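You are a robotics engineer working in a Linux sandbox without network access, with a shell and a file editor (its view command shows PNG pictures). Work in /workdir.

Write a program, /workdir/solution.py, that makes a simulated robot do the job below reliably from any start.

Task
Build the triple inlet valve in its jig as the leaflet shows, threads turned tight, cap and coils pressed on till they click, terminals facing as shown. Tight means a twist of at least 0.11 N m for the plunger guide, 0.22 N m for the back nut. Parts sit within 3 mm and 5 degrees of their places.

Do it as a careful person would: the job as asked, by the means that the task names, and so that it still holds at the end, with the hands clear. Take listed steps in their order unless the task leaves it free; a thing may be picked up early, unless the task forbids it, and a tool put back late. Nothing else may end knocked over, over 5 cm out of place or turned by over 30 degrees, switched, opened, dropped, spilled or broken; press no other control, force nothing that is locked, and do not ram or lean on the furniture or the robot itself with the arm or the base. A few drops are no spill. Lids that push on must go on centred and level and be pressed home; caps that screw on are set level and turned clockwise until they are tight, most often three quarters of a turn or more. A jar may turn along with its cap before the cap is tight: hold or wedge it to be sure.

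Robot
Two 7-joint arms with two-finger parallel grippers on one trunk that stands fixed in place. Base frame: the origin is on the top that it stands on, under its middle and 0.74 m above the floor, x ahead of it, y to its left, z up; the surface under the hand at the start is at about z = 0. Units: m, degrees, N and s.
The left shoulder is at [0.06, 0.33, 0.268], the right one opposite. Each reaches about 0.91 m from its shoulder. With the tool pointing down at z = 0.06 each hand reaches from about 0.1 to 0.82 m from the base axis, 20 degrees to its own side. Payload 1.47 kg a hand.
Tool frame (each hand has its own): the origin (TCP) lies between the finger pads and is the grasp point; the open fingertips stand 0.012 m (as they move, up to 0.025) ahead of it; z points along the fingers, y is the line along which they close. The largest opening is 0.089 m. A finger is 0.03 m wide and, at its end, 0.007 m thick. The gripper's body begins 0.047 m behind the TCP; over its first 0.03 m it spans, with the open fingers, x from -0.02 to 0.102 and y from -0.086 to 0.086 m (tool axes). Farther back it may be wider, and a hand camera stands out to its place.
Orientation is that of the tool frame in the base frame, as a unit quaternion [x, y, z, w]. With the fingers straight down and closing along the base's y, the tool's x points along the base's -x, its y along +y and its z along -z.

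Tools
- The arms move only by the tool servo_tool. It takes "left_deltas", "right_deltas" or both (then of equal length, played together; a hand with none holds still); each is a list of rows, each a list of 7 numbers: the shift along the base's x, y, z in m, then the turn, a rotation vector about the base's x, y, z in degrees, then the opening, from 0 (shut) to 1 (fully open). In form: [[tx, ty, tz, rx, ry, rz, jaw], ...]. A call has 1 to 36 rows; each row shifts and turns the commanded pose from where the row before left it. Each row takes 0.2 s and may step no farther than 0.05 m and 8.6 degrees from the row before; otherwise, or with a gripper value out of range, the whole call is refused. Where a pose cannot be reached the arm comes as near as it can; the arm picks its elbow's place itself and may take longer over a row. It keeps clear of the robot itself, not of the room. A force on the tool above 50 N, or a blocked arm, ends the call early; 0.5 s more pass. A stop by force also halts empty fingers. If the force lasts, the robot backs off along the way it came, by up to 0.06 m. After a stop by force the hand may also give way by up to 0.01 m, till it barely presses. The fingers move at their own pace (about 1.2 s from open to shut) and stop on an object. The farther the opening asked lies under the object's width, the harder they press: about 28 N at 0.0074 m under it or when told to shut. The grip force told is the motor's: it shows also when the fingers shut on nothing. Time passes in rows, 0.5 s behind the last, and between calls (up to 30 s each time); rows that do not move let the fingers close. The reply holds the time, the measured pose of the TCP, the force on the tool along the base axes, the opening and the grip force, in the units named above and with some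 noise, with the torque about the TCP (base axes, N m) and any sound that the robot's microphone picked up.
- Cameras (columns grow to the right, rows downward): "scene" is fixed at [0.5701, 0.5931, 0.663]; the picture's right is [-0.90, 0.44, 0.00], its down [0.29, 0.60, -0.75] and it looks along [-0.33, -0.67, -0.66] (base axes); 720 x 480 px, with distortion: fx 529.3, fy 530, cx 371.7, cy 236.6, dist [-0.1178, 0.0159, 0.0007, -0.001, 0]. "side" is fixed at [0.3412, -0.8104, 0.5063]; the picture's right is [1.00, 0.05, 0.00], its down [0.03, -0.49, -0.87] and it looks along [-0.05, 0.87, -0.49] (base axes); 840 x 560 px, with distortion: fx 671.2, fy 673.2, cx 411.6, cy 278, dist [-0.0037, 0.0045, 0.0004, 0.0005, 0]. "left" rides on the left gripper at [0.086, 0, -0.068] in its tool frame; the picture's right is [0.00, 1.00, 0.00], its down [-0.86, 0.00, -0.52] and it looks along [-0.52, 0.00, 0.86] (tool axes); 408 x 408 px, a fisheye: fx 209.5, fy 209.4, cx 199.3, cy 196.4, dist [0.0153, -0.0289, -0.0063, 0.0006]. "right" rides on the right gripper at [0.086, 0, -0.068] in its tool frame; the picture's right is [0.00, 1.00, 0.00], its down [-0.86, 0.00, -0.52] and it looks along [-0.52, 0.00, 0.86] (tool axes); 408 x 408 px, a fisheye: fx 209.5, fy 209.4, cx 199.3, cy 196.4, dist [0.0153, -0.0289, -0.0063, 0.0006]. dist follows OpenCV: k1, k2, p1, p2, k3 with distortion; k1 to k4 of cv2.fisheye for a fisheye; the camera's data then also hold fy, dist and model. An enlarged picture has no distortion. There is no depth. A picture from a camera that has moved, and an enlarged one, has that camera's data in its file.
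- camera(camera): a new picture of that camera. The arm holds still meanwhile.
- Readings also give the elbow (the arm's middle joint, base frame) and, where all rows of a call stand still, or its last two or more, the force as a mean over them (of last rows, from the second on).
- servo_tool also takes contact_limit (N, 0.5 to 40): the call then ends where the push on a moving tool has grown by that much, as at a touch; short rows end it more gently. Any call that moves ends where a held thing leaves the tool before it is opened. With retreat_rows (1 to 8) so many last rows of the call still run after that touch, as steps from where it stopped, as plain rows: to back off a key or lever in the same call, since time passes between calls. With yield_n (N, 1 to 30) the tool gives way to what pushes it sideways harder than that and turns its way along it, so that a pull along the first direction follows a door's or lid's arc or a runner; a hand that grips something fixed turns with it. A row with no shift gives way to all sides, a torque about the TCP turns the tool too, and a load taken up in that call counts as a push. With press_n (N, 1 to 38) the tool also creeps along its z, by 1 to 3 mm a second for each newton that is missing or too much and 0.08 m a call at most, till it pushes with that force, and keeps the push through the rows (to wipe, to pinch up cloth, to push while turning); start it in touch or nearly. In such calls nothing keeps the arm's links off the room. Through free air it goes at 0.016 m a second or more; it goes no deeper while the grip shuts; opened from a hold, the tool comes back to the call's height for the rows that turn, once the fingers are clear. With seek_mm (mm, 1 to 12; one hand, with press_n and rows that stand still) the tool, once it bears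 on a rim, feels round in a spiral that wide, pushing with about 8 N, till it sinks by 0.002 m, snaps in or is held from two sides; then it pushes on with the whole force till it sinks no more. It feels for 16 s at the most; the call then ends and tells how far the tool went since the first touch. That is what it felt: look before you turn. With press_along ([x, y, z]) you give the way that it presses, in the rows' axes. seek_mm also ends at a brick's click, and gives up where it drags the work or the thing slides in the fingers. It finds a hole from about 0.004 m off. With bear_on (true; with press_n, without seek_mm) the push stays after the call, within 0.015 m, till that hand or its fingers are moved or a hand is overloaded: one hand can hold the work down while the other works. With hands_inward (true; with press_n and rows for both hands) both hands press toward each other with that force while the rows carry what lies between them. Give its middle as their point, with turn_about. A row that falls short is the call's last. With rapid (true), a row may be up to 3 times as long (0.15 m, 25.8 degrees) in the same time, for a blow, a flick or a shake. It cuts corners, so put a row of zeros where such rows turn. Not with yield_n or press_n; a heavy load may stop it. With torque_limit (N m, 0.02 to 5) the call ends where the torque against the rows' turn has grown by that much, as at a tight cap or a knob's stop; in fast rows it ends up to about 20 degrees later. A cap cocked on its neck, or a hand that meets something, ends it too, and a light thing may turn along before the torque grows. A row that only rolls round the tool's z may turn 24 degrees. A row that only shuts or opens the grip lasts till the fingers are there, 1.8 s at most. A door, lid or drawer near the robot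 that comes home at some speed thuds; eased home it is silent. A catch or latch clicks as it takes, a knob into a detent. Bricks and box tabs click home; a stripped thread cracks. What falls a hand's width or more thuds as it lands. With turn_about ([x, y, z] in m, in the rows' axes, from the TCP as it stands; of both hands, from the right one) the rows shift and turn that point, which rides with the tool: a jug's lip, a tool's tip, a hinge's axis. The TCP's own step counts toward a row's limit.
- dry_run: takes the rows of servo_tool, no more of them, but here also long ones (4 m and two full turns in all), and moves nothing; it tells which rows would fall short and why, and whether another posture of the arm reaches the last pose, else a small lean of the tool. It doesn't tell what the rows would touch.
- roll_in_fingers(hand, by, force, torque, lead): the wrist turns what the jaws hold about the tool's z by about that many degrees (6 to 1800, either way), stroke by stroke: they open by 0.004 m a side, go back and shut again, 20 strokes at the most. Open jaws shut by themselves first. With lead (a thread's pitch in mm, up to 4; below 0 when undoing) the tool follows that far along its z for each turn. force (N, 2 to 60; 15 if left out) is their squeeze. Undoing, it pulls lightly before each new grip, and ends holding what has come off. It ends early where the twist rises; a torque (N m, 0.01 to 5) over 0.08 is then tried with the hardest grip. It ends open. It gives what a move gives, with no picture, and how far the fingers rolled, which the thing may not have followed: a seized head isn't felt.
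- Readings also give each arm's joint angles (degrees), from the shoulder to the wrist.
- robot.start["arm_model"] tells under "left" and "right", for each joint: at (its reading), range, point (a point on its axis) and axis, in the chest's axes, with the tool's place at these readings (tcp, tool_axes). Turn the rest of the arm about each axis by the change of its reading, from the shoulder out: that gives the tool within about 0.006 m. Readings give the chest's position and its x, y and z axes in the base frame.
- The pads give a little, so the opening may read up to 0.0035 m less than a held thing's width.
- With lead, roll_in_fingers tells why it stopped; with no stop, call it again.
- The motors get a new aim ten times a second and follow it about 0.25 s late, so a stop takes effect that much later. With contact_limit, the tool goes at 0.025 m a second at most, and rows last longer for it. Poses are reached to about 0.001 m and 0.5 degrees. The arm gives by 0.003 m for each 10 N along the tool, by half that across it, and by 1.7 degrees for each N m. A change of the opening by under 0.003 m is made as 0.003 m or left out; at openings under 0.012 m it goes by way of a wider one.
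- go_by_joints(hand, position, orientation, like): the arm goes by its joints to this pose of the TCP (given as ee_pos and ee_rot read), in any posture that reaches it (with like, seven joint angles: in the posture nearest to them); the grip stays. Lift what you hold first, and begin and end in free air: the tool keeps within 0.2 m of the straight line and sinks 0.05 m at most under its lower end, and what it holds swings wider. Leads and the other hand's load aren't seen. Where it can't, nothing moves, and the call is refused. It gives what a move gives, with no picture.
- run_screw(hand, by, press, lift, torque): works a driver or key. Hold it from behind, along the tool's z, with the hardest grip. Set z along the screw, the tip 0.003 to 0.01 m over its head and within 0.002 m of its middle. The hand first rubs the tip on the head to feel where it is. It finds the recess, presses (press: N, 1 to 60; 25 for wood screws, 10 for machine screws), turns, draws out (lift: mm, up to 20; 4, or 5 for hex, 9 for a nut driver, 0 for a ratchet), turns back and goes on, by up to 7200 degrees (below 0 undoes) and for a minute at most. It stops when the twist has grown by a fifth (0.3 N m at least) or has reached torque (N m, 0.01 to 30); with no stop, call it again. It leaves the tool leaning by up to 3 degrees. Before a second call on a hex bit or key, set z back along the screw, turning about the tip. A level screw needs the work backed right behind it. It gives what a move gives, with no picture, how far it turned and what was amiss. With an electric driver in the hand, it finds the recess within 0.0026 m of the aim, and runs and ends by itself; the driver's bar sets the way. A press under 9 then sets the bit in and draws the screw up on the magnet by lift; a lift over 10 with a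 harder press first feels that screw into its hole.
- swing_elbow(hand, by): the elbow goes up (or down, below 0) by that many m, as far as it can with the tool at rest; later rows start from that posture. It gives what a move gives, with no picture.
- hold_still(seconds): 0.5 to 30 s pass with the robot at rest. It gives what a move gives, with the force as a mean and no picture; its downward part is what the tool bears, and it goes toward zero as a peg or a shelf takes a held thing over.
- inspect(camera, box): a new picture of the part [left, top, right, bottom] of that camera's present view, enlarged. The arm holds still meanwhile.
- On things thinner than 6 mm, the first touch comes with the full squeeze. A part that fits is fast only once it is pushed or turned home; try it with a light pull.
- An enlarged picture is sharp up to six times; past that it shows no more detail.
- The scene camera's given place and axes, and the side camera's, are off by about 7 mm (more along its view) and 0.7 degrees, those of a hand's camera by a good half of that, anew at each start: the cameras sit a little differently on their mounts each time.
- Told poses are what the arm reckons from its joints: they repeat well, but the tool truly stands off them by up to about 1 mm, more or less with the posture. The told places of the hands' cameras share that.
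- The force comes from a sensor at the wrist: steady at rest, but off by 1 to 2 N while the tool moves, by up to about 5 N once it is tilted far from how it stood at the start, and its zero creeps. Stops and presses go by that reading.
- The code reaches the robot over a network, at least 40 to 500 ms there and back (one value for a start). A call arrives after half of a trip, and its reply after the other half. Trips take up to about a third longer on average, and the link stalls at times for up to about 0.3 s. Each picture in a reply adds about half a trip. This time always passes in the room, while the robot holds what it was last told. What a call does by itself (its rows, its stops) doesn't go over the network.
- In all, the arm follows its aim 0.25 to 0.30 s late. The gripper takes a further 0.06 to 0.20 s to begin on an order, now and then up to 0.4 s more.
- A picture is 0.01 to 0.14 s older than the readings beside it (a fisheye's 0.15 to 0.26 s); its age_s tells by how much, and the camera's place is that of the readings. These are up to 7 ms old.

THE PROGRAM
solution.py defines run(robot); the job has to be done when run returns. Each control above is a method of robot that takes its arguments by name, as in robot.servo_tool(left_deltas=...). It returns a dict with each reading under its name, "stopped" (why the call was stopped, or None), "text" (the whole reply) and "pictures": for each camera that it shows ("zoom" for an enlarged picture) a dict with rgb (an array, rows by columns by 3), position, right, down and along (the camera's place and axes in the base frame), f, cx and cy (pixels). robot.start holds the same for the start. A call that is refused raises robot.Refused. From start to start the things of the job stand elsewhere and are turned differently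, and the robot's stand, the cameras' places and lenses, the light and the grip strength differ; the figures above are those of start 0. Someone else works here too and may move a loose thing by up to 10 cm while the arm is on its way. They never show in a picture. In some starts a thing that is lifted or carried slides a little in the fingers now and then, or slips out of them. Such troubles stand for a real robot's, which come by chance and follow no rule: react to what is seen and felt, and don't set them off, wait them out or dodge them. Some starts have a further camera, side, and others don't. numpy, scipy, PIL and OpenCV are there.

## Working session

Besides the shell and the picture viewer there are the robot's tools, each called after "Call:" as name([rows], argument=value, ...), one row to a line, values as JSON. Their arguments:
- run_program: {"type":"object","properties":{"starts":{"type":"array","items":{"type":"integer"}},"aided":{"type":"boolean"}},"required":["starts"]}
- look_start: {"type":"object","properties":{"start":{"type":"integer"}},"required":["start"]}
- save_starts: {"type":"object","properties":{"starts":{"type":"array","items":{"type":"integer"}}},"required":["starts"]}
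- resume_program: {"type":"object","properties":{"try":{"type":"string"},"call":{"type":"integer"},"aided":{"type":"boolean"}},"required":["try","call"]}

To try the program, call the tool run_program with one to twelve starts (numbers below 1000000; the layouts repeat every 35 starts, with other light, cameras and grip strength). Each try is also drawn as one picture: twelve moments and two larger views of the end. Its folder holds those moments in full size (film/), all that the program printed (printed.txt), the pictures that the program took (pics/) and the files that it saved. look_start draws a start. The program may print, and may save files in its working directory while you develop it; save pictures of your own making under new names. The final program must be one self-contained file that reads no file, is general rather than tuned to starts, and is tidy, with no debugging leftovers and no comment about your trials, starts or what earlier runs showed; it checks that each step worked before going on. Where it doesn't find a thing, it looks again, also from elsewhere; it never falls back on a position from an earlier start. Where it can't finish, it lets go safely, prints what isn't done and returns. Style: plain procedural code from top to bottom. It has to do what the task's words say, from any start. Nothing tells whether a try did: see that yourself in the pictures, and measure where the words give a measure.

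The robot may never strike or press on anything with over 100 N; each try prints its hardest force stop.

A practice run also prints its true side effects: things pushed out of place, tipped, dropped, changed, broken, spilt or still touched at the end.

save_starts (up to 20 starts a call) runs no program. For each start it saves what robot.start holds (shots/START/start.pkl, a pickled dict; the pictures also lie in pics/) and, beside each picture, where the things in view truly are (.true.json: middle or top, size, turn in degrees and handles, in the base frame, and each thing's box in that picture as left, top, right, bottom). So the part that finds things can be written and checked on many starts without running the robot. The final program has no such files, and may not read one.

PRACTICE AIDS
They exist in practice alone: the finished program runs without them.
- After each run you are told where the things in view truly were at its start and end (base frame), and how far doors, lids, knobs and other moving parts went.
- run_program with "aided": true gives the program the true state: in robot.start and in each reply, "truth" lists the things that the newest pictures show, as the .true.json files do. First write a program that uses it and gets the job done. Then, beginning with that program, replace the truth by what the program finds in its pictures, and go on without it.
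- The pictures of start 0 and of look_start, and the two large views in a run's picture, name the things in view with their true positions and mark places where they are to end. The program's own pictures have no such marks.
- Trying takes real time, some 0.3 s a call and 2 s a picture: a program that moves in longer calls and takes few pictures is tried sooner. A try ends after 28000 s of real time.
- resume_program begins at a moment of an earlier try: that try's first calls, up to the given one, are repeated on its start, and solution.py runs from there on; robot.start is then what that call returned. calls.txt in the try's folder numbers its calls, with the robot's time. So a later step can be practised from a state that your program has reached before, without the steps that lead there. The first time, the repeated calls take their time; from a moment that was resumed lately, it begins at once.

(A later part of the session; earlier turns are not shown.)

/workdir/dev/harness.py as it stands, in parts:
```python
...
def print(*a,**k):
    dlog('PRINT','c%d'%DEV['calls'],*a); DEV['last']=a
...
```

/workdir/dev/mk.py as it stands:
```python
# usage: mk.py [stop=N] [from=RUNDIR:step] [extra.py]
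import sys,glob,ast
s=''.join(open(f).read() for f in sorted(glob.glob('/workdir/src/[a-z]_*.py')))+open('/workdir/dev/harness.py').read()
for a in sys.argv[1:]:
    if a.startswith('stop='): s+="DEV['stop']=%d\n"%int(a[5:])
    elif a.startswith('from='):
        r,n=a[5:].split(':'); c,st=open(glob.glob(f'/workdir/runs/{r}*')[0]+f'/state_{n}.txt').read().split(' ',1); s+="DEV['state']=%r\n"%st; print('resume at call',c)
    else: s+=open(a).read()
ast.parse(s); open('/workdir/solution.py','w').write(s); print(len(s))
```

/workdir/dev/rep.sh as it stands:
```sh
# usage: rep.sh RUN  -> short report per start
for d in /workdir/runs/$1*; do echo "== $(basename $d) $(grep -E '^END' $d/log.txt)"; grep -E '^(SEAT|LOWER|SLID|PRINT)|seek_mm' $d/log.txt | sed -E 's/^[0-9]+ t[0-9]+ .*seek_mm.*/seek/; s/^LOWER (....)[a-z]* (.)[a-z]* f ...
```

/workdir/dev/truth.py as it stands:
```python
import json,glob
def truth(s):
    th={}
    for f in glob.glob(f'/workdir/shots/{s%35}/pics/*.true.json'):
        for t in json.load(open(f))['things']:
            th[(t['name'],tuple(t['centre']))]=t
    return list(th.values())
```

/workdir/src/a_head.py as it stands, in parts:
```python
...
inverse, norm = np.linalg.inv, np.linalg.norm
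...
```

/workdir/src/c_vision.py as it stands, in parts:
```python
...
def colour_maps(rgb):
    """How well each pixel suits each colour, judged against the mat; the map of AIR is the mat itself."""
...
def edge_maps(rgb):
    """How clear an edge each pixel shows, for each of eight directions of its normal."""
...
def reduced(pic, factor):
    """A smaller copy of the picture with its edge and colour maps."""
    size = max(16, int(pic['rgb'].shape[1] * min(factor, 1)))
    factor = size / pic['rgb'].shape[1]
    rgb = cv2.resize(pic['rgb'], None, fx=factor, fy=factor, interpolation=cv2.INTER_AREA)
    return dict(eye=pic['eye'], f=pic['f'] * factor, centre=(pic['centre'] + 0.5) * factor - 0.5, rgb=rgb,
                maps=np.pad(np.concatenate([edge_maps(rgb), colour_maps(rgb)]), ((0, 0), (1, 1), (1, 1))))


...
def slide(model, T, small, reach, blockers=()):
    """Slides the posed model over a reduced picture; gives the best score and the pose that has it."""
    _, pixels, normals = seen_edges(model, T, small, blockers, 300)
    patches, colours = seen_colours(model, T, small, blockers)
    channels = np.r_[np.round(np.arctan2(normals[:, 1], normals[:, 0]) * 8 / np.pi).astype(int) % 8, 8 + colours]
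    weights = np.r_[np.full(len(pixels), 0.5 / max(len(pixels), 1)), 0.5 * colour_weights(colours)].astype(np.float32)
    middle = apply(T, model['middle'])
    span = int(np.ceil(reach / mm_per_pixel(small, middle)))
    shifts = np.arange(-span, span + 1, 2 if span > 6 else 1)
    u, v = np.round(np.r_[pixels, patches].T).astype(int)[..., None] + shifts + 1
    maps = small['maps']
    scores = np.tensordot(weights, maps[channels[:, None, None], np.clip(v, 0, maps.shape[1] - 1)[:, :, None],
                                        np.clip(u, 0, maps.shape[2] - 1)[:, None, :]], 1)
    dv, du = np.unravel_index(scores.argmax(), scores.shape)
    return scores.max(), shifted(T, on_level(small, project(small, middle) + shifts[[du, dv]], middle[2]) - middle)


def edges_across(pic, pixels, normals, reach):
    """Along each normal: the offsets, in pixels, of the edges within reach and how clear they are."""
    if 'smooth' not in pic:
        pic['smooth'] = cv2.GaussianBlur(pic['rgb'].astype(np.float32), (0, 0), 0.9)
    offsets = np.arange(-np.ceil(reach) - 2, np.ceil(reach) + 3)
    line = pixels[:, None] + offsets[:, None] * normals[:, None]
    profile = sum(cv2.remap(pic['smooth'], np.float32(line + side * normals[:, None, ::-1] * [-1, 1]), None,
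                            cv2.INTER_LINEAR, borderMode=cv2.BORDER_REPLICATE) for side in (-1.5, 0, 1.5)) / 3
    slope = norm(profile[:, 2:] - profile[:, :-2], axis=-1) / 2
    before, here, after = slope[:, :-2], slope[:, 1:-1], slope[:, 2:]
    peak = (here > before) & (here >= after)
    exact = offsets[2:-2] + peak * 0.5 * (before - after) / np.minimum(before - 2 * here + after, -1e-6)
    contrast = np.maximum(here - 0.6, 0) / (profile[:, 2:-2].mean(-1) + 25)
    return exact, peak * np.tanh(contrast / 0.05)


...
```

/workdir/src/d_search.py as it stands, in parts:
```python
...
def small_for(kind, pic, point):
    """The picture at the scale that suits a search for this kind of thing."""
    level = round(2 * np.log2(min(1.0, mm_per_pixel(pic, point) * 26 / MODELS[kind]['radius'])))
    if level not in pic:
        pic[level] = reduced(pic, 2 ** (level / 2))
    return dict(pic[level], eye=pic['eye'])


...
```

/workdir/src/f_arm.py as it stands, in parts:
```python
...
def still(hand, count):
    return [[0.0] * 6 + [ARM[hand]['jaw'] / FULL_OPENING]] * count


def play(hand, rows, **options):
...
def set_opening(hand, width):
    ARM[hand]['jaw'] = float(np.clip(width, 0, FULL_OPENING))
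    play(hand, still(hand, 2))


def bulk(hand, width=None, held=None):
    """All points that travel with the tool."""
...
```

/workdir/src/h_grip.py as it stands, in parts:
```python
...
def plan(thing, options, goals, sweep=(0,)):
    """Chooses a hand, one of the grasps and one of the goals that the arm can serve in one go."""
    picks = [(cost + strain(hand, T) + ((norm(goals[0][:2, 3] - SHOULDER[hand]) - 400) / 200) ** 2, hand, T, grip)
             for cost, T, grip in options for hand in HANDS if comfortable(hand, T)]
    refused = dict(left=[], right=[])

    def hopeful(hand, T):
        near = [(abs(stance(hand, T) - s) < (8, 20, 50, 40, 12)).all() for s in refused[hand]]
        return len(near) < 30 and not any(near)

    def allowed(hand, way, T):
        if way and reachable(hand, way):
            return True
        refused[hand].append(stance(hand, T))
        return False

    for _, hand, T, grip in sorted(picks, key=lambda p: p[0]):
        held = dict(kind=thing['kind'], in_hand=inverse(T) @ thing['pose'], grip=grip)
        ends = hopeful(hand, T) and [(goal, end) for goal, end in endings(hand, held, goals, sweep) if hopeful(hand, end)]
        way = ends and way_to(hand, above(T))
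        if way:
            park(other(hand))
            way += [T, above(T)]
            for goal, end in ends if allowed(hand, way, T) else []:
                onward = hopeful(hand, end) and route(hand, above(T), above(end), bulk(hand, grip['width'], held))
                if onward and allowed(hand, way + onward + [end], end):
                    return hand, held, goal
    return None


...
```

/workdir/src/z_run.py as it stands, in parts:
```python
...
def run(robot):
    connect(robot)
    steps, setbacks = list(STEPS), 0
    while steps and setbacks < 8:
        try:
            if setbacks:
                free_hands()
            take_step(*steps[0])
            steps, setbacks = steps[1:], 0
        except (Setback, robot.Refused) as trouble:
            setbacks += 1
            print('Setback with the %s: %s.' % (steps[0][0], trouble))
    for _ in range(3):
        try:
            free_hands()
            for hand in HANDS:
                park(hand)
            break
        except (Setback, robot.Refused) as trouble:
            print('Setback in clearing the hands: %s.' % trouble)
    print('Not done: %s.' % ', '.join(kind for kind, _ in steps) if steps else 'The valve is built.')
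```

```bash
cd /workdir; python3 - <<'E'
import re
def sub(f,a,b,n=1):
    s=open(f).read(); assert s.count(a)>=1,(f,a); open(f,'w').write(s.replace(a,b) if n==0 else s.replace(a,b,n))
sub('src/c_vision.py',"""    return dict(eye=pic['eye'], f=pic['f'] * factor, centre=(pic['centre'] + 0.5) * factor - 0.5, rgb=rgb,
                maps=np.pad(np.concatenate([edge_maps(rgb), colour_maps(rgb)]), ((0, 0), (1, 1), (1, 1))))""",
"""    maps = np.uint8(255 * np.concatenate([edge_maps(rgb), colour_maps(rgb)]))
    return dict(eye=pic['eye'], f=pic['f'] * factor, centre=(pic['centre'] + 0.5) * factor - 0.5, rgb=rgb,
                maps=np.pad(maps, ((0, 0), (1, 1), (1, 1))))""")
sub('src/c_vision.py',"return scores.max(), shifted","return scores.max() / 255, shifted")
sub('src/c_vision.py',"""    if 'smooth' not in pic:
        pic['smooth'] = cv2.GaussianBlur(pic['rgb'].astype(np.float32), (0, 0), 0.9)
""","""    smooth = cv2.GaussianBlur(pic['rgb'].astype(np.float32), (0, 0), 0.9)
""")
sub('src/c_vision.py',"cv2.remap(pic['smooth'], ","cv2.remap(smooth, ")
sub('src/d_search.py',"""    if level not in pic:
        pic[level] = reduced(pic, 2 ** (level / 2))
    return dict(pic[level], eye=pic['eye'])""","""    if pic.get('level') != level:
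        pic.update(level=level, small=reduced(pic, 2 ** (level / 2)))
    return dict(pic['small'], eye=pic['eye'])""")
sub('src/f_arm.py',"""    play(hand, still(hand, 2))


def bulk""","""    for _ in range(3):
        if not play(hand, still(hand, 2))['stopped']:
            break


def bulk""")
sub('src/h_grip.py',"in_hand=inverse(T) @ thing['pose'], grip=grip)","in_hand=inverse(T) @ thing['pose'], grip=grip, share=0.0)")
E
cat dev/lib.py; /usr/bin/time -v python3 dev/test_find.py 021_start0 2>&1 | grep -E "MISSED|Maximum|jig|Elapsed"
```

```text
import sys,glob,pickle,time; sys.path.insert(0,'/workdir/dev')
from util import tile,load
for _f in sorted(glob.glob('/workdir/src/[a-z]_*.py')): exec(compile(open(_f).read(),_f,'exec'))
def topic(z,c=None):
    A=np.column_stack([z['right'],z['down'],z['along']]).astype(float); u,_,vt=np.linalg.svd(A); E=pose(np.array(z['position'])*1000,u@vt)
    if c is not None: E=E@pose(c[:3]*1000,turn(*np.degrees(c[3:])))
    return dict(rgb=z['rgb'],eye=E,f=z['f'],centre=np.array([z['cx'],z['cy']]))
def overlay(pic,items,s=2,gamma=0.7,crop=None):
    im=cv2.resize((255*(pic['rgb']/255.)**gamma).astype(np.uint8),None,fx=s,fy=s,interpolation=cv2.INTER_CUBIC); allp=[]
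    for it in items:
        model,T=it[:2]; model=MODELS[model] if isinstance(model,str) else model
        _,px,_=seen_edges(model,T,pic,it[2] if len(it)>2 else ()); allp.append(px)
        for p in px:
            if abs(p).max()<5000: cv2.circle(im,tuple(np.int32(np.round(((p+.5)*s-.5)*8))),6,(255,0,255),-1,cv2.LINE_AA,3)
    if crop and allp:
        p=np.vstack(allp)*s; c=(p.min(0)+p.max(0))/2; h=int((p.max(0)-p.min(0)).max()/2*crop)+4
        im=cv2.getRectSubPix(im,(2*h,2*h),tuple(map(float,c)))
    return im
```

```bash
cd /workdir; echo "import resource; print('mem',resource.getrusage(0).ru_maxrss//1000)" >> dev/test_find.py; time python3 dev/test_find.py 021_start0 2>&1 | tail -5
```

```text
95 ['jig 1', 'body 0', 'stan 0', 'brac 1', 'coil 1', 'cap 1', 'limi 1', 'nut 1', 'guid 1', 'filt 1', 'diap 1', 'plun 21']
0 body 0.69/0 ?stan 0.76@279,169 brac 0.86/0 coil 0.66/1 coil 0.70/0 coil 0.66/0 ?cap 0.83@125,-250 limi 0.70/2 ?nut 0.85@249,-313 guid 0.71/0(up0.0) guid 0.68/0(up0.0) guid 0.67/1(up0.0) filt 0.79/1 diap 0.78/1 diap 0.77/1 diap 0.78/0 plun 0.62/2 plun 0.61/0 plun 0.65/1 ?jig 0.77@378,-50
   MISSED []
mem 563
real	0m35.341s
user	0m42.160s
sys	0m1.203s
```

```bash
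cd /workdir; python3 dev/mk.py from=021:8 stop=15
```

```text
resume at call 477
186193
```

Call:
resume_program(try="021_start0", call=477, aided=true)

```text
start 0: the program ran to its end; ended at 1663 s after 490 calls; force stops 0; side effects: none; picture: runs/022_start0/film.png
truly, at the start (base frame, m): triple valve body middle [0.227, 0.007, 0.031], turned 85.0 degrees; valve diaphragm middle [0.184, 0.13, 0.007], turned 35.0 degrees; valve plunger middle [0.166, 0.18, 0.015], turned 13.0 degrees; valve diaphragm middle [0.337, 0.123, 0.007], turned 153.0 degrees; valve plunger middle [0.395, 0.151, 0.015], turned 31.0 degrees; valve diaphragm middle [0.437, 0.106, 0.007], turned 100.0 degrees; valve plunger middle [0.33, -0.216, 0.015], turned -111.0 degrees; valve bracket middle [0.329, -0.311, 0.005], turned 62.0 degrees; flow limiter middle [0.436, -0.276, 0.006], turned -42.0 degrees; basket filter middle [0.297, -0.185, 0.012], turned -65.0 degrees; plunger guide middle [0.273, 0.284, 0.015], turned -157.0 degrees; valve coil middle [0.424, -0.207, 0.013], turned 31.0 degrees; plunger guide middle [0.107, 0.234, 0.015], turned -2.0 degrees; valve coil middle [0.117, 0.053, 0.013], turned -148.0 degrees; plunger guide middle [0.397, 0.26, 0.015], turned 114.0 degrees; valve coil middle [0.092, -0.048, 0.013], turned 93.0 degrees
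truly, at the end (base frame, m): triple valve body middle [0.382, -0.05, 0.039], turned -89.0 degrees; valve diaphragm middle [0.354, 0.0, 0.051], turned 22.0 degrees; valve plunger middle [0.354, 0.0, 0.065], turned -15.0 degrees; valve diaphragm middle [0.356, -0.1, 0.051], turned 121.0 degrees; valve plunger middle [0.355, -0.05, 0.065], turned 6.0 degrees; valve diaphragm middle [0.355, -0.05, 0.051], turned 111.0 degrees; valve plunger middle [0.356, -0.1, 0.065], turned -96.0 degrees; valve bracket middle [0.409, -0.049, 0.05], turned 90.0 degrees; flow limiter middle [0.41, -0.049, 0.05], turned -24.0 degrees; basket filter middle [0.41, -0.049, 0.067], turned -75.0 degrees; plunger guide middle [0.355, -0.05, 0.066], turned 146.0 degrees; valve coil middle [0.424, -0.207, 0.013], turned 31.0 degrees; plunger guide middle [0.136, 0.246, 0.012], turned -39.0 degrees; valve coil middle [0.117, 0.053, 0.013], turned -148.0 degrees; plunger guide middle [0.356, -0.1, 0.066], turned 67.0 degrees; valve coil middle [0.092, -0.048, 0.013], turned 93.0 degrees
Not done: guide.
```

```bash
cd /workdir; sh dev/rep.sh 022 3000; grep -n -E "=== step|PRINT" runs/022_start0/log.txt | cut -c1-200
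```

```text
== 022_start0 END t1663 cpu 29 mem 260
diap r 36.7 (1.0 .81) seek plun r 41.3 (-0.9 .58) seek plun l 41.3 (0.0 .55) seek plun r 41.9 (-1.4 .62) seek guid l 37.7 (0.1 .69) PRINT c738 Setback with the guide: the guide could not be brought into a good grip. seek guid r 38.6 (0.7 .71) PRINT c848 Setback with the guide: the left hand did not arrive: stopped in row 7 (left hand): the held thing left the tool; the commanded pose is now the measured one. PRINT c869 survey 10 pics ['guide'] missing [] PRINT c881 Setback with the guide: no hand can get at the guide. PRINT c895 Setback with the guide: no hand can get at the guide. PRINT c909 Setback with the guide: no hand can get at the guide. PRINT c923 Setback with the guide: no hand can get at the guide. PRINT c937 Setback with the guide: no hand can get at the guide. PRINT c951 Setback with the guide: no hand can get at the guide. PRINT c965 Setback with the guide: no hand can get at the guide. PRINT c967 Not done: guide. 

1:=== step 8 ('diaphragm', (0, 50.0)) call 477 cpu 1
42:=== step 9 ('plunger', (0, -50.0)) call 507 cpu 2
77:=== step 10 ('plunger', (0, 0.0)) call 531 cpu 3
113:=== step 11 ('plunger', (0, 50.0)) call 556 cpu 4
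151:=== step 12 ('guide', (0, -50.0)) call 583 cpu 5
230:=== step 13 ('guide', (0, 0.0)) call 642 cpu 7
365:PRINT c738 Setback with the guide: the guide could not be brought into a good grip.
486:=== step 14 ('guide', (0, 50.0)) call 829 cpu 20
507:PRINT c848 Setback with the guide: the left hand did not arrive: stopped in row 7 (left hand): the held thing left the tool; the commanded pose is now the measured one.
520:PRINT c869 survey 10 pics ['guide'] missing []
533:PRINT c881 Setback with the guide: no hand can get at the guide.
548:PRINT c895 Setback with the guide: no hand can get at the guide.
563:PRINT c909 Setback with the guide: no hand can get at the guide.
578:PRINT c923 Setback with the guide: no hand can get at the guide.
593:PRINT c937 Setback with the guide: no hand can get at the guide.
608:PRINT c951 Setback with the guide: no hand can get at the guide.
623:PRINT c965 Setback with the guide: no hand can get at the guide.
626:PRINT c967 Not done: guide.
```

View /workdir/runs/022_start0/film.png

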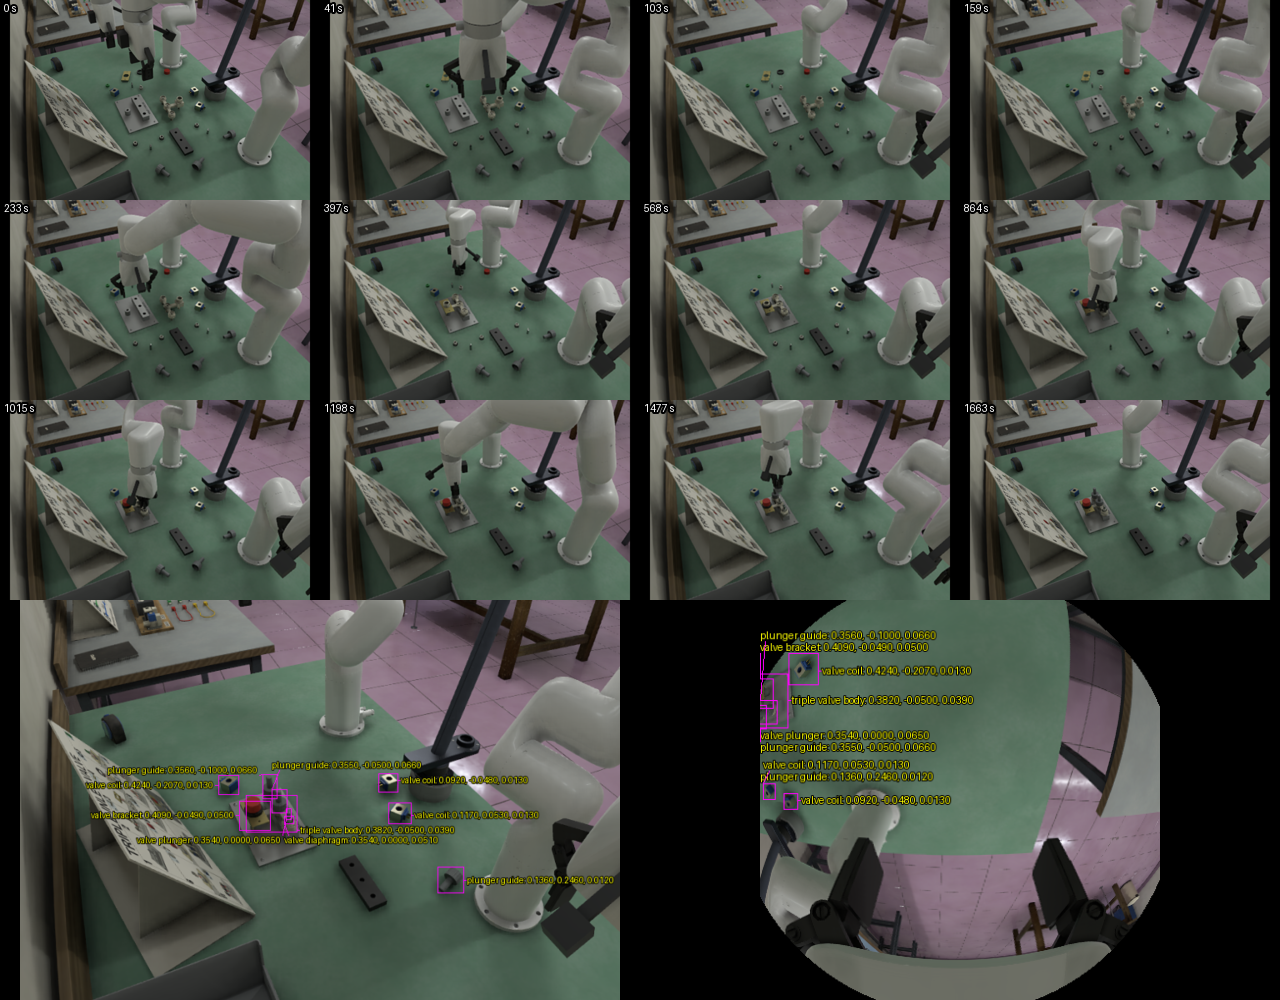

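```bash
cd /workdir; sed -n '42,76p;151,229p' runs/022_start0/log.txt | sed -E 's/; the commanded pose is now the measured one//; s/T \[[^]]*\]//' | cut -c1-230 | grep -v -E "locate|every row"
```

```text
=== step 9 ('plunger', (0, -50.0)) call 507 cpu 2
510 t882 servo r 2  [ 3.547e+02 -2.000e-01  1.296e+02] F [0.0, -0.1, 0.1]  w55.7 g0 j7 5  
511 t886 servo r 17  [ 330.8 -215.2   90.1] F [0.0, 0.1, 0.6]  w55.7 g0 j7 -12  
   fit 512 plunger share 0.86 moved [-2.26  0.15 -0.  ] [0. 0. 0.] [ 330.1 -215.9    0. ]
513 t888 servo r 2  [ 330.8 -215.3   90.1] F [0.1, -0.3, 0.6]  w21.7 g0 j7 -12  
514 t889 servo r 3  [ 330.2 -216.2   59.8] F [-0.4, 0.0, 0.9]  w21.7 g0 j7 -11  
515 t891 servo r 6 {'contact_limit': 5} [ 330.  -216.    35.2] F [0.2, -0.3, 0.6]  w21.7 g0 j7 -10  
516 t893 servo r 2  [ 330.  -216.    35.2] F [0.0, -0.1, 0.4]  w8.0 g28 j7 -10  
   fit 517 plunger share 0.80 moved [-0.84  0.54  0.01] [ 0. -0.  0.] [ 329.8 -217.     0. ]
518 t895 servo r 4  [ 329.9 -216.    90.7] F [0.0, -0.2, 0.3]  w8.0 g27 j7 -12  
519 t898 servo r 11  [355.  -98.8 126.5] F [0.0, -0.4, 0.5]  w8.0 g28 j7 -10  
   fit 520 plunger share 0.87 moved [-0.1  -0.05  0.01] [-0.   0.9 -0. ] [355.  -99.6  91.3]
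   fit 521 body share 0.60 moved [ 0.61  0.46 -0.  ] [ 0. -0.  0.] [355.4 -49.7   7.5]
522 t900 servo r 3  [354.9 -98.3 103.6] F [0.1, -0.2, 0.4]  w8.0 g28 j7 -8  
523 t902 servo r 3  [355.1 -98.7  94.5] F [-0.2, 0.0, 0.5]  w8.0 g28 j7 -9  
524 t903 servo r 5 {'contact_limit': 3} [355.4 -98.8  90.1] F [-0.1, -0.2, 1.0]  w8.0 g28 j7 -8 stopped in row 4 (right hand): the force on the tool changed by as much as was asked; the commanded pose now lies on the row's line, a
525 t906 servo r 3 {'press_n': 4, 'seek_mm': 3, 'press_along': [0, 0, -1]} [354.8 -98.5  84. ] F [-0.1, -0.2, 2.4]  w8.0 g28 j7 -7 the right tool went since the first touch: [-0.0007, 0.0001, -0.0055] stopped in row 3 (right hand)
LOWER plunger right foot 41.3
526 t908 servo r 2  [354.9 -98.4  82.9] F [0.0, -0.1, 0.4]  w14.1 g0 j7 -7  
527 t909 servo r 4  [355.1 -97.9 138. ] F [-0.3, -0.2, 0.2]  w14.1 g0 j7 -10  
528 t910 servo r 3  [355.2 -99.6 139.1] F [-0.1, 0.1, 0.4]  w14.1 g0 j7 -11  
529 t912 servo r 2  [355.2 -99.5 139.1] F [0.2, 0.2, 0.4]  w69.9 g0 j7 -11  
   fit 530 body share 0.59 moved [-0.12 -0.04  0.  ] [-0.  -0.  -0.1] [355.3 -49.8   7.5]
   fit 531 plunger share 0.87 moved [ 0.08 -0.53  0.93] [0. 0. 0.] [354.8 -99.4  49.3]
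   fit 531 plunger share 0.63 moved [ 0.05 -0.51  0.76] [0. 0. 0.] [354.8 -99.4  52.5]
   fit 531 plunger share 0.54 moved [ 0.1  -0.48  2.56] [0. 0. 0.] [354.8 -99.4  53.7]
   fit 531 plunger share 0.36 moved [0.02 0.14 1.45] [0. 0. 0.] [355.2 -99.9  58.8]
SEAT plunger right rise -0.9 score 0.58
=== step 12 ('guide', (0, -50.0)) call 583 cpu 5
584 t1035 servo r 36  [ 281.9 -515.1  326.1] F [-0.2, 0.2, 0.6]  w70.5 g0 j7 -28  
585 t1036 servo r 2  [ 258.3 -528.5  331.3] F [-0.3, 0.0, 0.3]  w70.5 g0 j7 -29  
588 t1038 servo l 2  [257.7 527.8 328.5] F [1.1, 1.1, 0.0]  w54.7 g0 j7 3  
589 t1043 servo l 20  [388.5 280.2  83.8] F [1.0, 1.0, 0.4]  w54.7 g0 j7 -39  
   fit 590 guide share 0.49 moved [-0.03  0.51 -0.03] [ 0.3  0.  -0.3] [406.4 238.2  15.3]
591 t1045 servo l 2  [388.5 280.2  83.8] F [1.0, 1.1, 0.4]  w26.8 g0 j7 -39  
592 t1046 servo l 2  [387.1 280.   53.8] F [1.0, 1.3, 0.5]  w26.8 g0 j7 -40  
593 t1048 servo l 6 {'contact_limit': 5} [387.7 280.3  28.9] F [1.2, 1.3, 0.6]  w26.8 g0 j7 -42  
594 t1050 servo l 2  [387.6 280.1  29.2] F [1.0, 1.0, 1.2]  w12.7 g24 j7 -42  
   fit 595 guide share 0.64 moved [ 1.12 -0.02  1.12] [-0.1  0.   0.1] [407.1 236.7  15.3]
596 t1052 servo l 4  [387.2 280.5  84.4] F [0.9, 0.9, 0.1]  w12.7 g24 j7 -39  
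597 t1060 servo l 36  [326.6 234.1  88.9] F [0.3, 1.3, 0.4]  w12.7 g24 j7 104  
598 t1063 servo l 11  [387.9 149.9  76.5] F [1.0, 0.9, 0.2]  w12.7 g24 j7 126  
   fit 599 guide share 0.77 moved [-0.02 -0.09  0.02] [-0.  -0.5 -0. ] [387.7 136.2  28.8]
600 t1065 servo l 2  [388.4 150.1  62.6] F [1.2, 1.2, 0.4]  w12.7 g23 j7 125  
601 t1067 servo l 6 {'contact_limit': 3} [388.4 149.4  47.4] F [0.9, 1.7, 0.7]  w12.7 g24 j7 125 stopped in row 6 (left hand): the force on the tool changed by as much as was asked; the commanded pose now lies on the row's line, a
602 t1068 servo l 2  [388.3 149.4  47.4] F [0.9, 1.2, 0.2]  w19.2 g0 j7 125  
603 t1070 servo l 4  [387.7 149.2 102.8] F [0.9, 1.1, 0.1]  w19.2 g0 j7 127  
606 t1072 servo l 2  [388.2 149.6 102.6] F [1.2, 1.2, 0.3]  w55.3 g0 j7 127  
607 t1080 servo l 36  [389.2 135.8 102.9] F [0.8, 1.2, 0.1]  w55.3 g0 j7 49  
   fit 608 guide share 0.40 moved [ 0.86  0.36 -0.  ] [ 0. -0.  0.] [388.6 135.3   0. ]
   fit 608 guide share 0.40 moved [-0.31 -0.62  0.  ] [0. 0. 0.] [388.6 135.2   0. ]
   fit 608 guide share 0.12 moved [-0.3   1.16  0.  ] [-0.   0.  -5.9] [403.8 129.5  15.3]
   fit 608 guide share 0.14 moved [-0.04 -0.31 -0.  ] [ 0.  -0.   1.6] [404.2 130.1  15.3]
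   fit 608 guide share 0.18 moved [-1.18 -0.29  0.  ] [ 0.  -0.   6.6] [401.5 129.2  19.1]
   fit 608 guide share 0.19 moved [ 0.52 -0.29 -0.  ] [-0.  0. -3.] [400.5 129.1  19.1]
609 t1083 servo l 2  [388.7 135.1 102.9] F [1.0, 1.1, 0.3]  w27.2 g0 j7 49  
610 t1084 servo l 2  [388.3 135.5  73.2] F [0.8, 1.2, 0.1]  w27.2 g0 j7 51  
611 t1086 servo l 7 {'contact_limit': 5} [388.6 135.4  47.6] F [0.7, 1.2, 0.1]  w27.2 g0 j7 51  
612 t1088 servo l 2  [388.6 135.4  47.6] F [0.7, 1.3, 0.0]  w12.7 g21 j7 51  
   fit 613 guide share 0.61 moved [-0.49 -0.05 -0.  ] [-0. -0.  0.] [388.2 135.7  -0. ]
614 t1090 servo l 4  [388.6 135.7 103.2] F [0.9, 1.2, 0.0]  w12.7 g21 j7 49  
615 t1094 servo l 17  [ 354.1 -100.5  162.8] F [0.8, 1.2, -0.2]  w12.7 g21 j7 34  
   fit 616 guide share 0.60 moved [-0.16  0.05 -0.01] [ 0.  -0.3  0. ] [353.7 -99.6 115.2]
   fit 617 body share 0.48 moved [ 0.36  0.23 -0.  ] [ 0.   0.  -0.2] [354.1 -50.5   7.5]
618 t1096 servo l 3  [ 354.2 -100.6  139.3] F [1.0, 1.1, 0.1]  w12.7 g21 j7 35  
619 t1098 servo l 3  [ 354.4 -100.6  131.3] F [0.6, 1.1, 0.1]  w12.7 g21 j7 35  
620 t1101 servo l 15 {'contact_limit': 4} [ 354.3 -102.   100.7] F [0.9, 1.6, 1.8]  w12.7 g21 j7 37 stopped in row 13 (left hand): the force on the tool changed by as much as was asked; the commanded pose now lies on the row's lin
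621 t1119 servo l 3 {'press_n': 9, 'seek_mm': 3, 'press_along': [0, 0, -1]} [ 354.9 -102.5   92.8] F [1.0, 6.3, 8.9]  w12.3 g21 j7 36 the left tool went since the first touch: [0.0001, -0.0018, -0.0008] 
LOWER guide left foot 37.7
622 t1121 servo l 2  [ 355.  -102.3   92.8] F [0.7, 1.1, 0.0]  w22.8 g0 j7 36  
623 t1123 servo l 4  [ 353.2 -100.8   89.3] F [0.6, 1.6, 3.0]  w22.8 g0 j7 93  
624 t1131 roll_ l 0 {'hand': 'left', 'by': 120, 'force': 25, 'torque': 0.16, 'lead': 2.0} [355.2 -99.4  88.9] F [0.9, 1.0, 0.3]  w19.6 g0 j7 -31 fingers rolled: 120.0 strokes: 2 
625 t1134 servo l 7  [ 354.  -100.6   92.2] F [0.9, 1.8, -0.4]  w22.4 g0 j7 78  
626 t1142 roll_ l 0 {'hand': 'left', 'by': 120, 'force': 25, 'torque': 0.16, 'lead': 2.0} [ 354.8 -100.2   91.2] F [1.3, 1.1, -0.1]  w19.9 g0 j7 -39 fingers rolled: 120.0 strokes: 2 
627 t1144 servo l 7  [ 354.4 -100.3   92.2] F [1.2, 0.9, -0.1]  w22.8 g0 j7 69  
628 t1152 roll_ l 0 {'hand': 'left', 'by': 120, 'force': 25, 'torque': 0.16, 'lead': 2.0} [354.2 -99.9  91.8] F [1.2, 1.1, -0.1]  w19.9 g0 j7 -45 fingers rolled: 120.0 strokes: 2 
629 t1154 servo l 7  [ 353.9 -100.1   90.7] F [1.1, 1.2, 0.0]  w22.8 g0 j7 65  
630 t1163 roll_ l 0 {'hand': 'left', 'by': 120, 'force': 25, 'torque': 0.16, 'lead': 2.0} [354.  -99.9  90.2] F [1.0, 1.1, -0.2]  w19.6 g0 j7 -48 fingers rolled: 120.0 strokes: 2 
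631 t1165 servo l 7  [354.1 -99.3  90.4] F [1.5, 1.0, 0.1]  w22.4 g0 j7 63  
632 t1173 roll_ l 0 {'hand': 'left', 'by': 120, 'force': 25, 'torque': 0.16, 'lead': 2.0} [ 354.  -100.1   89.4] F [1.2, 1.0, 0.0]  w19.9 g0 j7 -50 fingers rolled: 120.0 strokes: 2 
633 t1175 servo l 6  [354.9 -99.9  90.2] F [1.5, 1.3, 0.0]  w22.8 g0 j7 62  
634 t1184 roll_ l 0 {'hand': 'left', 'by': 120, 'force': 25, 'torque': 0.16, 'lead': 2.0} [ 354.2 -100.2   89.2] F [1.3, 1.1, -0.1]  w20.3 g0 j7 -50 fingers rolled: 120.0 strokes: 2 
635 t1186 servo l 7  [ 353.3 -100.3   89.3] F [0.9, 1.1, 0.1]  w23.6 g0 j7 62  
636 t1198 roll_ l 0 {'hand': 'left', 'by': 120, 'force': 25, 'torque': 0.16, 'lead': 2.0} [353.8 -99.9  88.8] F [1.2, 1.1, -0.1]  w19.6 g0 j7 51 fingers rolled: 1.0 strokes: 2 stopped: the twist at the wrist rose to the torque ask
637 t1200 servo l 2  [ 353.8 -100.    88.8] F [1.1, 1.2, -0.2]  w19.6 g0 j7 51  
638 t1201 servo l 4  [353.3 -99.5 144.1] F [1.2, 1.2, -0.3]  w19.6 g0 j7 49  
639 t1203 servo l 5  [ 353.7 -100.7  144.1] F [1.1, 1.3, -0.1]  w19.6 g0 j7 2  
640 t1205 servo l 2  [ 353.6 -100.7  144.1] F [1.1, 1.2, -0.1]  w70.5 g0 j7 2  
   fit 641 body share 0.49 moved [-0.36  0.07  0.  ] [-0.   0.  -0.1] [353.9 -50.3   7.5]
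   fit 642 guide share 0.50 moved [-0.14 -0.4  -0.08] [ 0. -0.  0.] [354.1 -99.9  41.6]
   fit 642 guide share 0.50 moved [-0.08 -0.41  2.77] [ 0. -0.  0.] [ 354.1 -100.    41.8]
   fit 642 guide share 0.51 moved [-0.   -0.41  5.57] [ 0. -0.  0.] [ 354.2 -100.    42. ]
   fit 642 guide share 0.47 moved [ 0.33 -0.41  8.28] [ 0. -0.  0.] [ 354.3 -100.3   43.2]
SEAT guide left rise 0.1 score 0.69
```

```bash
cd /workdir; sed -n '230,365p' runs/022_start0/log.txt | sed -E 's/; the commanded pose is now the measured one//; s/T \[[^]]*\]//; s/F \[[^]]*\]//' | cut -c1-150 | grep -v -E "locate|every row|dry_run" | head -70; sed -n '486,533p' runs/022_start0/log.txt | sed -E 's/; the commanded pose is now the measured one//; s/T \[[^]]*\]//' | cut -c1-220
```

```text
=== step 13 ('guide', (0, 0.0)) call 642 cpu 7
643 t1214 servo l 36  [381.9 442.8 288.4]   w69.9 g0 j7 -30  
644 t1218 servo l 12  [257.7 527.6 331.9]   w70.5 g0 j7 -31  
649 t1220 servo l 2  [258.1 527.5 331.8]   w55.3 g0 j7 -31  
650 t1226 servo l 21  [260.6 279.1  86. ]   w55.3 g0 j7 24  
   fit 651 guide share 0.57 moved [-0.52  0.15  0.  ] [ 0.   0.  -0.3] [294.4 293.2  15.3]
652 t1228 servo l 2  [260.7 279.1  86.1]   w27.2 g0 j7 24  
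653 t1229 servo l 3  [260.6 278.1  55.4]   w27.2 g0 j7 24  
654 t1231 servo l 6 {'contact_limit': 5} [260.8 278.   30.1]   w27.2 g0 j7 24  
655 t1233 servo l 2  [260.7 278.1  30.1]   w12.7 g21 j7 24  
   fit 656 guide share 0.57 moved [-0.02 -0.03  0.  ] [-0.   0.   0.5] [294.6 292.6  15.3]
657 t1235 servo l 4  [260.9 278.6  85.3]   w12.7 g21 j7 25  
658 t1239 servo l 16  [370.9 134.2  59.8]   w12.7 g21 j7 39  
   fit 659 guide share 0.64 moved [-0.16  0.04  0.08] [ 0.  -0.2  0. ] [407.5 138.6  44.9]
660 t1240 servo l 2  [371.2 134.1  45. ]   w12.7 g20 j7 42  
661 t1242 servo l 6 {'contact_limit': 3} [370.6 133.7  29.4]   w12.7 g20 j7 47 stopped in row 6 (left hand): the force on the tool changed by as much 
662 t1244 servo l 2  [370.6 133.7  29.4]   w18.8 g0 j7 47  
663 t1245 servo l 4  [370.8 133.7  85.2]   w18.8 g0 j7 36  
666 t1248 servo l 2  [370.7 133.7  84.8]   w54.7 g0 j7 36  
667 t1252 servo l 15  [362.2 133.3  84. ]   w54.7 g0 j7 140  
   fit 668 guide share 0.33 moved [-0.1   0.23 -0.1 ] [-1.6  0.   1.6] [401.7 132.7  15.3]
   fit 668 guide share 0.15 moved [ 0.49 -0.17  0.49] [0. 0. 0.] [389.3 130.7   0. ]
   fit 668 guide share 0.32 moved [-0.82 -0.8  -0.81] [ 3. -0. -3.] [401.7 132.7  15.3]
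   fit 668 guide share 0.33 moved [-0.83 -0.82 -0.82] [-4.6  0.   4.6] [401.7 132.8  15.3]
   fit 668 guide share 0.50 moved [ 0.85 -0.67  0.85] [ 3.3 -0.  -3.4] [403.1 132.9  19.1]
   fit 668 guide share 0.50 moved [ 0.85 -0.67  0.84] [-4.4  0.   4.4] [403.1 132.9  19.1]
671 t1256 servo l 2  [362.2 133.3  84.1]   w54.7 g0 j7 140  
672 t1259 servo l 15  [367.4 130.   81.6]   w54.7 g0 j7 37  
   fit 673 guide share 0.43 moved [ 0.36 -0.07  0.  ] [ 0.   0.  -0.1] [403.4 133.   19.1]
   fit 673 guide share 0.22 moved [0.57 0.27 0.  ] [0. 0. 0.] [389.7 131.7   0. ]
   fit 673 guide share 0.25 moved [0.25 0.66 0.  ] [ 0.   0.  -3.7] [403.1 132.8  15.3]
   fit 673 guide share 0.24 moved [ 0.18 -0.94  0.  ] [-0.  -0.   6.1] [403.  132.9  15.3]
   fit 673 guide share 0.43 moved [-0.79  0.98 -0.  ] [ 0.   0.  -4.9] [403.4 133.   19.1]
   fit 673 guide share 0.43 moved [ 1.52 -1.12  0.01] [-0.  -0.   6.1] [403.4 133.   19.1]
674 t1262 servo l 2  [367.5 129.9  81.6]   w26.8 g0 j7 37  
675 t1263 servo l 2  [367.3 129.2  51.8]   w26.8 g0 j7 39  
676 t1265 servo l 6 {'contact_limit': 5} [367.4 129.8  27.3]   w26.8 g0 j7 40  
677 t1267 servo l 2  [367.5 129.7  27.5]   w12.7 g22 j7 40  
   fit 678 guide share 0.44 moved [ 0.23 -0.13 -0.  ] [-0.   0.  -0.4] [403.7 133.   19.1]
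679 t1269 servo l 4  [367.5 129.8  82.7]   w12.7 g22 j7 36  
680 t1272 servo l 12  [414.3 223.5  57.2]   w12.7 g22 j7 19  
   fit 681 guide share 0.55 moved [-0.44  0.04  0.19] [ 0.  -1.9  0. ] [450.4 225.1  47.9]
682 t1274 servo l 2  [414.5 223.6  42.8]   w12.7 g21 j7 18  
683 t1276 servo l 6 {'contact_limit': 3} [414.3 223.5  27.4]   w12.7 g22 j7 18 stopped in row 6 (left hand): the force on the tool changed by as much 
684 t1277 servo l 2  [414.5 223.5  27.3]   w18.8 g0 j7 18  
685 t1279 servo l 4  [414.6 223.5  82.4]   w18.8 g0 j7 17  
688 t1282 servo l 2  [414.4 223.6  82. ]   w54.7 g0 j7 17  
689 t1283 servo l 4  [414.4 223.5  82. ]   w54.7 g0 j7 18  
   fit 690 guide share 0.42 moved [0.18 0.33 0.  ] [ 0.  -0.   0.2] [450.7 224.5  19.1]
   fit 690 guide share 0.23 moved [ 0.32 -1.12 -0.  ] [0. 0. 0.] [437.  223.7  -0. ]
   fit 690 guide share 0.25 moved [0.08 1.16 0.  ] [-0.  0. -1.] [450.4 224.2  15.3]
   fit 690 guide share 0.20 moved [ 0.38 -1.31 -0.  ] [ 0.  -0.   3.7] [450.6 225.2  15.3]
   fit 690 guide share 0.42 moved [-0.97 -0.67  0.  ] [-0.   0.  -2.1] [450.7 224.5  19.1]
   fit 690 guide share 0.42 moved [ 1.34 -2.78 -0.01] [ 0.  -0.   8.9] [450.7 224.5  19.1]
691 t1286 servo l 2  [414.4 223.6  82. ]   w26.8 g0 j7 18  
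692 t1287 servo l 2  [415.  223.4  52. ]   w26.8 g0 j7 19  
693 t1289 servo l 6 {'contact_limit': 5} [414.2 222.7  27.1]   w26.8 g0 j7 21  
694 t1291 servo l 2  [414.3 222.7  27.2]   w12.7 g24 j7 21  
   fit 695 guide share 0.49 moved [-0.02 -0.16  0.  ] [ 0.  -0.  -0.3] [450.7 224.3  19.1]
696 t1293 servo l 4  [414.1 222.8  82.6]   w12.7 g23 j7 19  
697 t1298 servo l 21  [223.8  25.9  56.7]   w12.7 g23 j7 -30  
   fit 698 guide share 0.55 moved [-0.34  0.05  0.23] [-0.  -1.2 -0. ] [224.9 -10.3  47.7]
699 t1300 servo l 2  [224.   25.6  42.1]   w12.7 g23 j7 -28  
700 t1302 servo l 6 {'contact_limit': 3} [223.8  25.6  27.2]   w12.7 g23 j7 -25 stopped in row 6 (left hand): the force on the tool changed by as much
701 t1303 servo l 2  [223.9  25.6  27.1]   w18.8 g0 j7 -25  
702 t1305 servo l 4  [223.8  25.5  82. ]   w18.8 g0 j7 -32  
705 t1308 servo l 2  [224.   25.6  81.8]   w54.7 g0 j7 -32  
706 t1309 servo l 4  [224.   25.6  81.8]   w54.7 g0 j7 -32  
   fit 707 guide share 0.45 moved [ 0.05 -0.43  0.  ] [ 0.  -0.  -0.5] [225.3 -10.6  19.1]
708 t1311 servo l 2  [223.4  24.8  81.7]   w26.8 g0 j7 -31  
=== step 14 ('guide', (0, 50.0)) call 829 cpu 20
830 dry_run right right hand would fall short: row 20, 21, 22, 23 (row 20: the arm would meet the robot's body; short by 0.01 m and 4.0 degrees; no clear posture reaches the last pose from
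831 dry_run right right hand would fall short: row 22, 23 (row 22: the arm would meet the robot's body; short by 0.058 m and 0.0 degrees; no clear posture reaches the last pose from here; 
832 dry_run right right hand would fall short: row 21, 22, 23, 24 (row 21: the arm would meet the robot's body; short by 0.006 m and 1.0 degrees; no clear posture reaches the last pose fro
833 dry_run right right hand would fall short: row 21, 22, 23, 24 (row 21: the arm would meet the robot's body; short by 0.006 m and 2.0 degrees; no clear posture reaches the last pose fro
834 dry_run right right hand would fall short: row 21, 22, 23, 24 (row 21: the arm would meet the robot's body; short by 0.006 m and 1.0 degrees; no clear posture reaches the last pose fro
835 dry_run right right hand would fall short: row 20, 21, 22, 23, 24 (row 20: the arm would meet the other arm; short by 0.01 m and 4.0 degrees; no clear posture reaches the last pose fro
836 t1574 servo r 34  [ 257.7 -528.4  328.6] F [0.1, 0.0, 0.8]  w70.5 g0 j7 -33  
837 dry_run left every row is in reach
838 dry_run left every row is in reach
839 t1576 servo l 2  [258.3 528.4 330.5] F [2.1, 1.0, 0.3]  w54.7 g0 j7 -23  
840 t1582 servo l 24  [126.7 231.7  88.9] F [2.1, 1.0, 0.5]  w54.7 g0 j7 15  
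   fit 841 guide share 0.48 moved [ 0.42 -0.92 -0.25] [-0.1  0.  -0.1] [ 84.4 234.3  15.3]
   locate guide 0.69
842 t1584 servo l 2  [126.8 231.6  88.9] F [2.1, 1.0, 0.4]  w26.8 g0 j7 15  
843 t1586 servo l 3  [126.8 232.8  58.7] F [2.3, 1.1, 0.5]  w26.8 g0 j7 13  
844 t1588 servo l 7 {'contact_limit': 5} [126.6 232.8  33.3] F [2.1, 0.9, 0.5]  w26.8 g0 j7 11  
845 t1589 servo l 2  [126.7 232.7  33.4] F [2.0, 0.8, 0.4]  w12.7 g24 j7 11  
   fit 846 guide share 0.66 moved [-1.47 -0.24  0.85] [ 0.3 -0.   0.6] [ 82.7 234.6  15.3]
847 t1591 servo l 4  [126.  233.1  88.6] F [2.0, 0.9, 0.3]  w12.7 g24 j7 14  
848 t1593 servo l 22  [188.  290.2  81.7] F [1.7, 1.1, -0.1]  w3.6 g0 j7 -10 stopped in row 7 (left hand): the held thing left the tool 
PRINT c848 Setback with the guide: the left hand did not arrive: stopped in row 7 (left hand): the held thing left the tool.
849 t1595 servo l 2  [188.1 290.2  81.7] F [1.7, 0.9, 0.2]  w3.6 g0 j7 -10  
850 t1596 servo l 2  [188.1 290.2  81.7] F [1.7, 0.9, 0.1]  w18.4 g0 j7 -10  
851 t1598 servo l 6  [187.8 290.4 136.9] F [1.8, 1.1, 0.1]  w18.4 g0 j7 -12  
852 t1600 servo r 2  [ 258.  -528.1  328.5] F [-0.2, 0.0, 0.6]  w70.5 g0 j7 -33  
853 t1602 servo l 2  [187.8 290.4 136.6] F [1.7, 1.0, 0.2]  w88.7 g0 j7 -12  
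854 dry_run left every row is in reach
855 t1605 servo l 12  [261.6 192.6 330.2] F [1.9, 1.1, 0.2]  w88.7 g0 j7 -10  
861 dry_run left every row is in reach
862 t1610 servo l 9  [287.7 193.3 330.6] F [1.9, 0.9, 0.3]  w88.7 g0 j7 9  
868 t1618 servo l 22  [257.5 528.5 330.6] F [1.9, 0.9, 0.5]  w88.7 g0 j7 -25  
869 t1619 servo r 2  [ 258.  -528.1  328.5] F [-0.1, 0.2, 0.6]  w88.3 g0 j7 -33  
survey 10 [('jig', 0.74, [376.0, -50.0]), ('stand', 0.76, [279.0, 169.0]), ('coil', 0.66, [92.0, -47.0]), ('coil', 0.7, [424.0, -207.0]), ('coil', 0.66, [118.0, 54.0]), ('body', 1.0, [382.0, -50.0]), ('bracket', 1.0, [40
PRINT c869 survey 10 pics ['guide'] missing []
870 dry_run right right hand would fall short: row 28, 29, 30 (row 28: the arm would meet the robot's body; short by 0.003 m and 0.0 degrees; no clear posture reaches the last pose from he
871 dry_run right right hand would fall short: row 27, 28, 29, 30 (row 27: the arm would meet the other arm; short by 0.01 m and 0.0 degrees; no clear posture reaches the last pose from he
872 dry_run right right hand would fall short: row 27, 28, 29, 30 (row 27: the arm would meet the other arm; short by 0.013 m and 2.0 degrees; no clear posture reaches the last pose from h
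873 dry_run right right hand would fall short: row 27, 28, 29, 30 (row 27: the arm would meet the robot's body; short by 0.01 m and 0.0 degrees; no clear posture reaches the last pose from
874 dry_run right right hand would fall short: row 27, 28, 29, 30 (row 27: the arm would meet the robot's body; short by 0.009 m and 1.0 degrees; no clear posture reaches the last pose fro
875 dry_run left left hand would fall short: row 18, 19, 20 (row 18: the arm would meet the robot's body; short by 0.011 m and 0.0 degrees; no clear posture reaches the last pose from her
876 dry_run right right hand would fall short: row 27, 28, 29, 30 (row 27: the arm would meet the robot's body; short by 0.008 m and 0.0 degrees; no clear posture reaches the last pose fro
877 dry_run right right hand would fall short: row 27, 28, 29, 30 (row 27: the arm would meet the other arm; short by 0.033 m and 5.0 degrees; no clear posture reaches the last pose from h
878 dry_run left left hand would fall short: row 23, 24, 25, 26 (row 23: the arm would meet the robot's body; short by 0.023 m and 9.0 degrees; no clear posture reaches the last pose from
879 dry_run left left hand would fall short: row 24, 25, 26 (row 24: the arm would meet the robot's body; short by 0.011 m and 0.0 degrees; no clear posture reaches the last pose from her
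880 dry_run right right hand would fall short: row 26, 27, 28, 29, 30 (row 26: the arm would meet the robot's body; short by 0.003 m and 1.0 degrees; no clear posture reaches the last pose
881 dry_run right right hand would fall short: row 28, 29, 30 (row 28: the arm would meet the robot's body; short by 0.004 m and 0.0 degrees; no clear posture reaches the last pose from he
PRINT c881 Setback with the guide: no hand can get at the guide.
```

```bash
cd /workdir; sed -n '366,486p' runs/022_start0/log.txt | sed -E 's/; the commanded pose is now the measured one//; s/T \[[^]]*\]//; s/F \[[^]]*\]//' | grep -E "dry_run|contact_l|LOWER|seek|twist" | cut -c1-170 | head -50; sed -n '230,365p' runs/022_start0/log.txt | grep "fall short" | cut -c1-170; cat dev/truth.py; python3 - <<'E'
import sys; sys.path.insert(0,'/workdir/dev')
from truth import truth
for s in range(35):
    print(s,[round(t['centre'][2]*1000) for t in truth(s) if t['name']=='plunger guide'],end='; ')
E
```

```text
742 dry_run right every row is in reach
743 dry_run right every row is in reach
749 t1386 servo r 7 {'contact_limit': 5} [ 335.2 -234.9   31.2]   w44.8 g0 j7 10  
756 t1397 servo r 6 {'contact_limit': 3} [ 453.8 -311.2   30.9]   w30.8 g22 j7 -12 stopped in row 6 (right hand): the force on the tool changed by as much as was asked; t
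759 dry_run right every row is in reach
760 dry_run right every row is in reach
766 t1411 servo r 7 {'contact_limit': 5} [ 427.4 -319.3   26.8]   w26.8 g0 j7 -13  
773 t1422 servo r 6 {'contact_limit': 3} [ 414.8 -422.6   26.8]   w12.7 g22 j7 -28 stopped in row 6 (right hand): the force on the tool changed by as much as was asked; t
776 dry_run right every row is in reach
777 dry_run right every row is in reach
783 t1437 servo r 6 {'contact_limit': 5} [ 400.5 -425.6   26.6]   w26.8 g0 j7 -171  
790 t1450 servo r 6 {'contact_limit': 3} [ 423.1 -399.3   45.3]   w12.7 g23 j7 -29 stopped in row 6 (right hand): the force on the tool changed by as much as was asked; t
793 dry_run right every row is in reach
794 dry_run right every row is in reach
800 t1467 servo r 7 {'contact_limit': 5} [ 428.3 -421.7   48.3]   w26.8 g0 j7 3  
809 t1483 servo r 15 {'contact_limit': 4} [353.8 -48.6 101.8]   w12.7 g23 j7 -5 stopped in row 12 (right hand): the force on the tool changed by as much as was asked; the
810 t1486 servo r 3 {'press_n': 9, 'seek_mm': 3, 'press_along': [0, 0, -1]} [354.3 -49.1  94.2]   w12.7 g24 j7 -3 the right tool went since the first touch: [-0.0002, -0.
LOWER guide right foot 38.6
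823 t1556 roll_ r 0 {'hand': 'right', 'by': 120, 'force': 25, 'torque': 0.16, 'lead': 2.0} [353.3 -49.7  89.2]   w19.6 g0 j7 55 fingers rolled: 81.0 strokes: 3 stopped: t
645 dry_run right right hand would fall short: row 24, 25, 26, 27, 28, 29, 30 (row 24: the arm would meet the other arm; short by 0.004 m and 0.0 degrees; no clear postur
646 dry_run right right hand would fall short: row 24, 25, 26, 27, 28, 29, 30 (row 24: the arm would meet the other arm; short by 0.02 m and 1.0 degrees; no clear posture
import json,glob
def truth(s):
    th={}
    for f in glob.glob(f'/workdir/shots/{s%35}/pics/*.true.json'):
        for t in json.load(open(f))['things']:
            th[(t['name'],tuple(t['centre']))]=t
    return list(th.values())
0 [15, 15, 15]; 1 [15, 15, 15]; 2 [15, 15, 15]; 3 [15, 15, 15]; 4 [15, 15, 15]; 5 [15, 15, 15]; 6 [15, 15, 15]; 7 [15, 15, 15]; 8 [15, 15, 15]; 9 [15, 15, 15]; 10 [15, 15, 15]; 11 [15, 15, 15]; 12 [15, 15, 15]; 13 [15, 15, 15]; 14 [15, 15, 15]; 15 [15, 15, 15]; 16 [12, 15, 15]; 17 [15, 15, 15]; 18 [15, 15, 15]; 19 [15, 15, 15]; 20 [15, 15, 15]; 21 [15, 15, 15]; 22 [15, 15, 15]; 23 [15, 15, 15]; 24 [15, 15, 15]; 25 [15, 15, 15]; 26 [15, 15, 15]; 27 [15, 15, 15]; 28 [15, 15, 15]; 29 [15, 15, 15]; 30 [15, 15, 15]; 31 [15, 15, 15]; 32 [15, 15, 15]; 33 [15, 15, 15]; 34 [15, 15, 15]; 
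```

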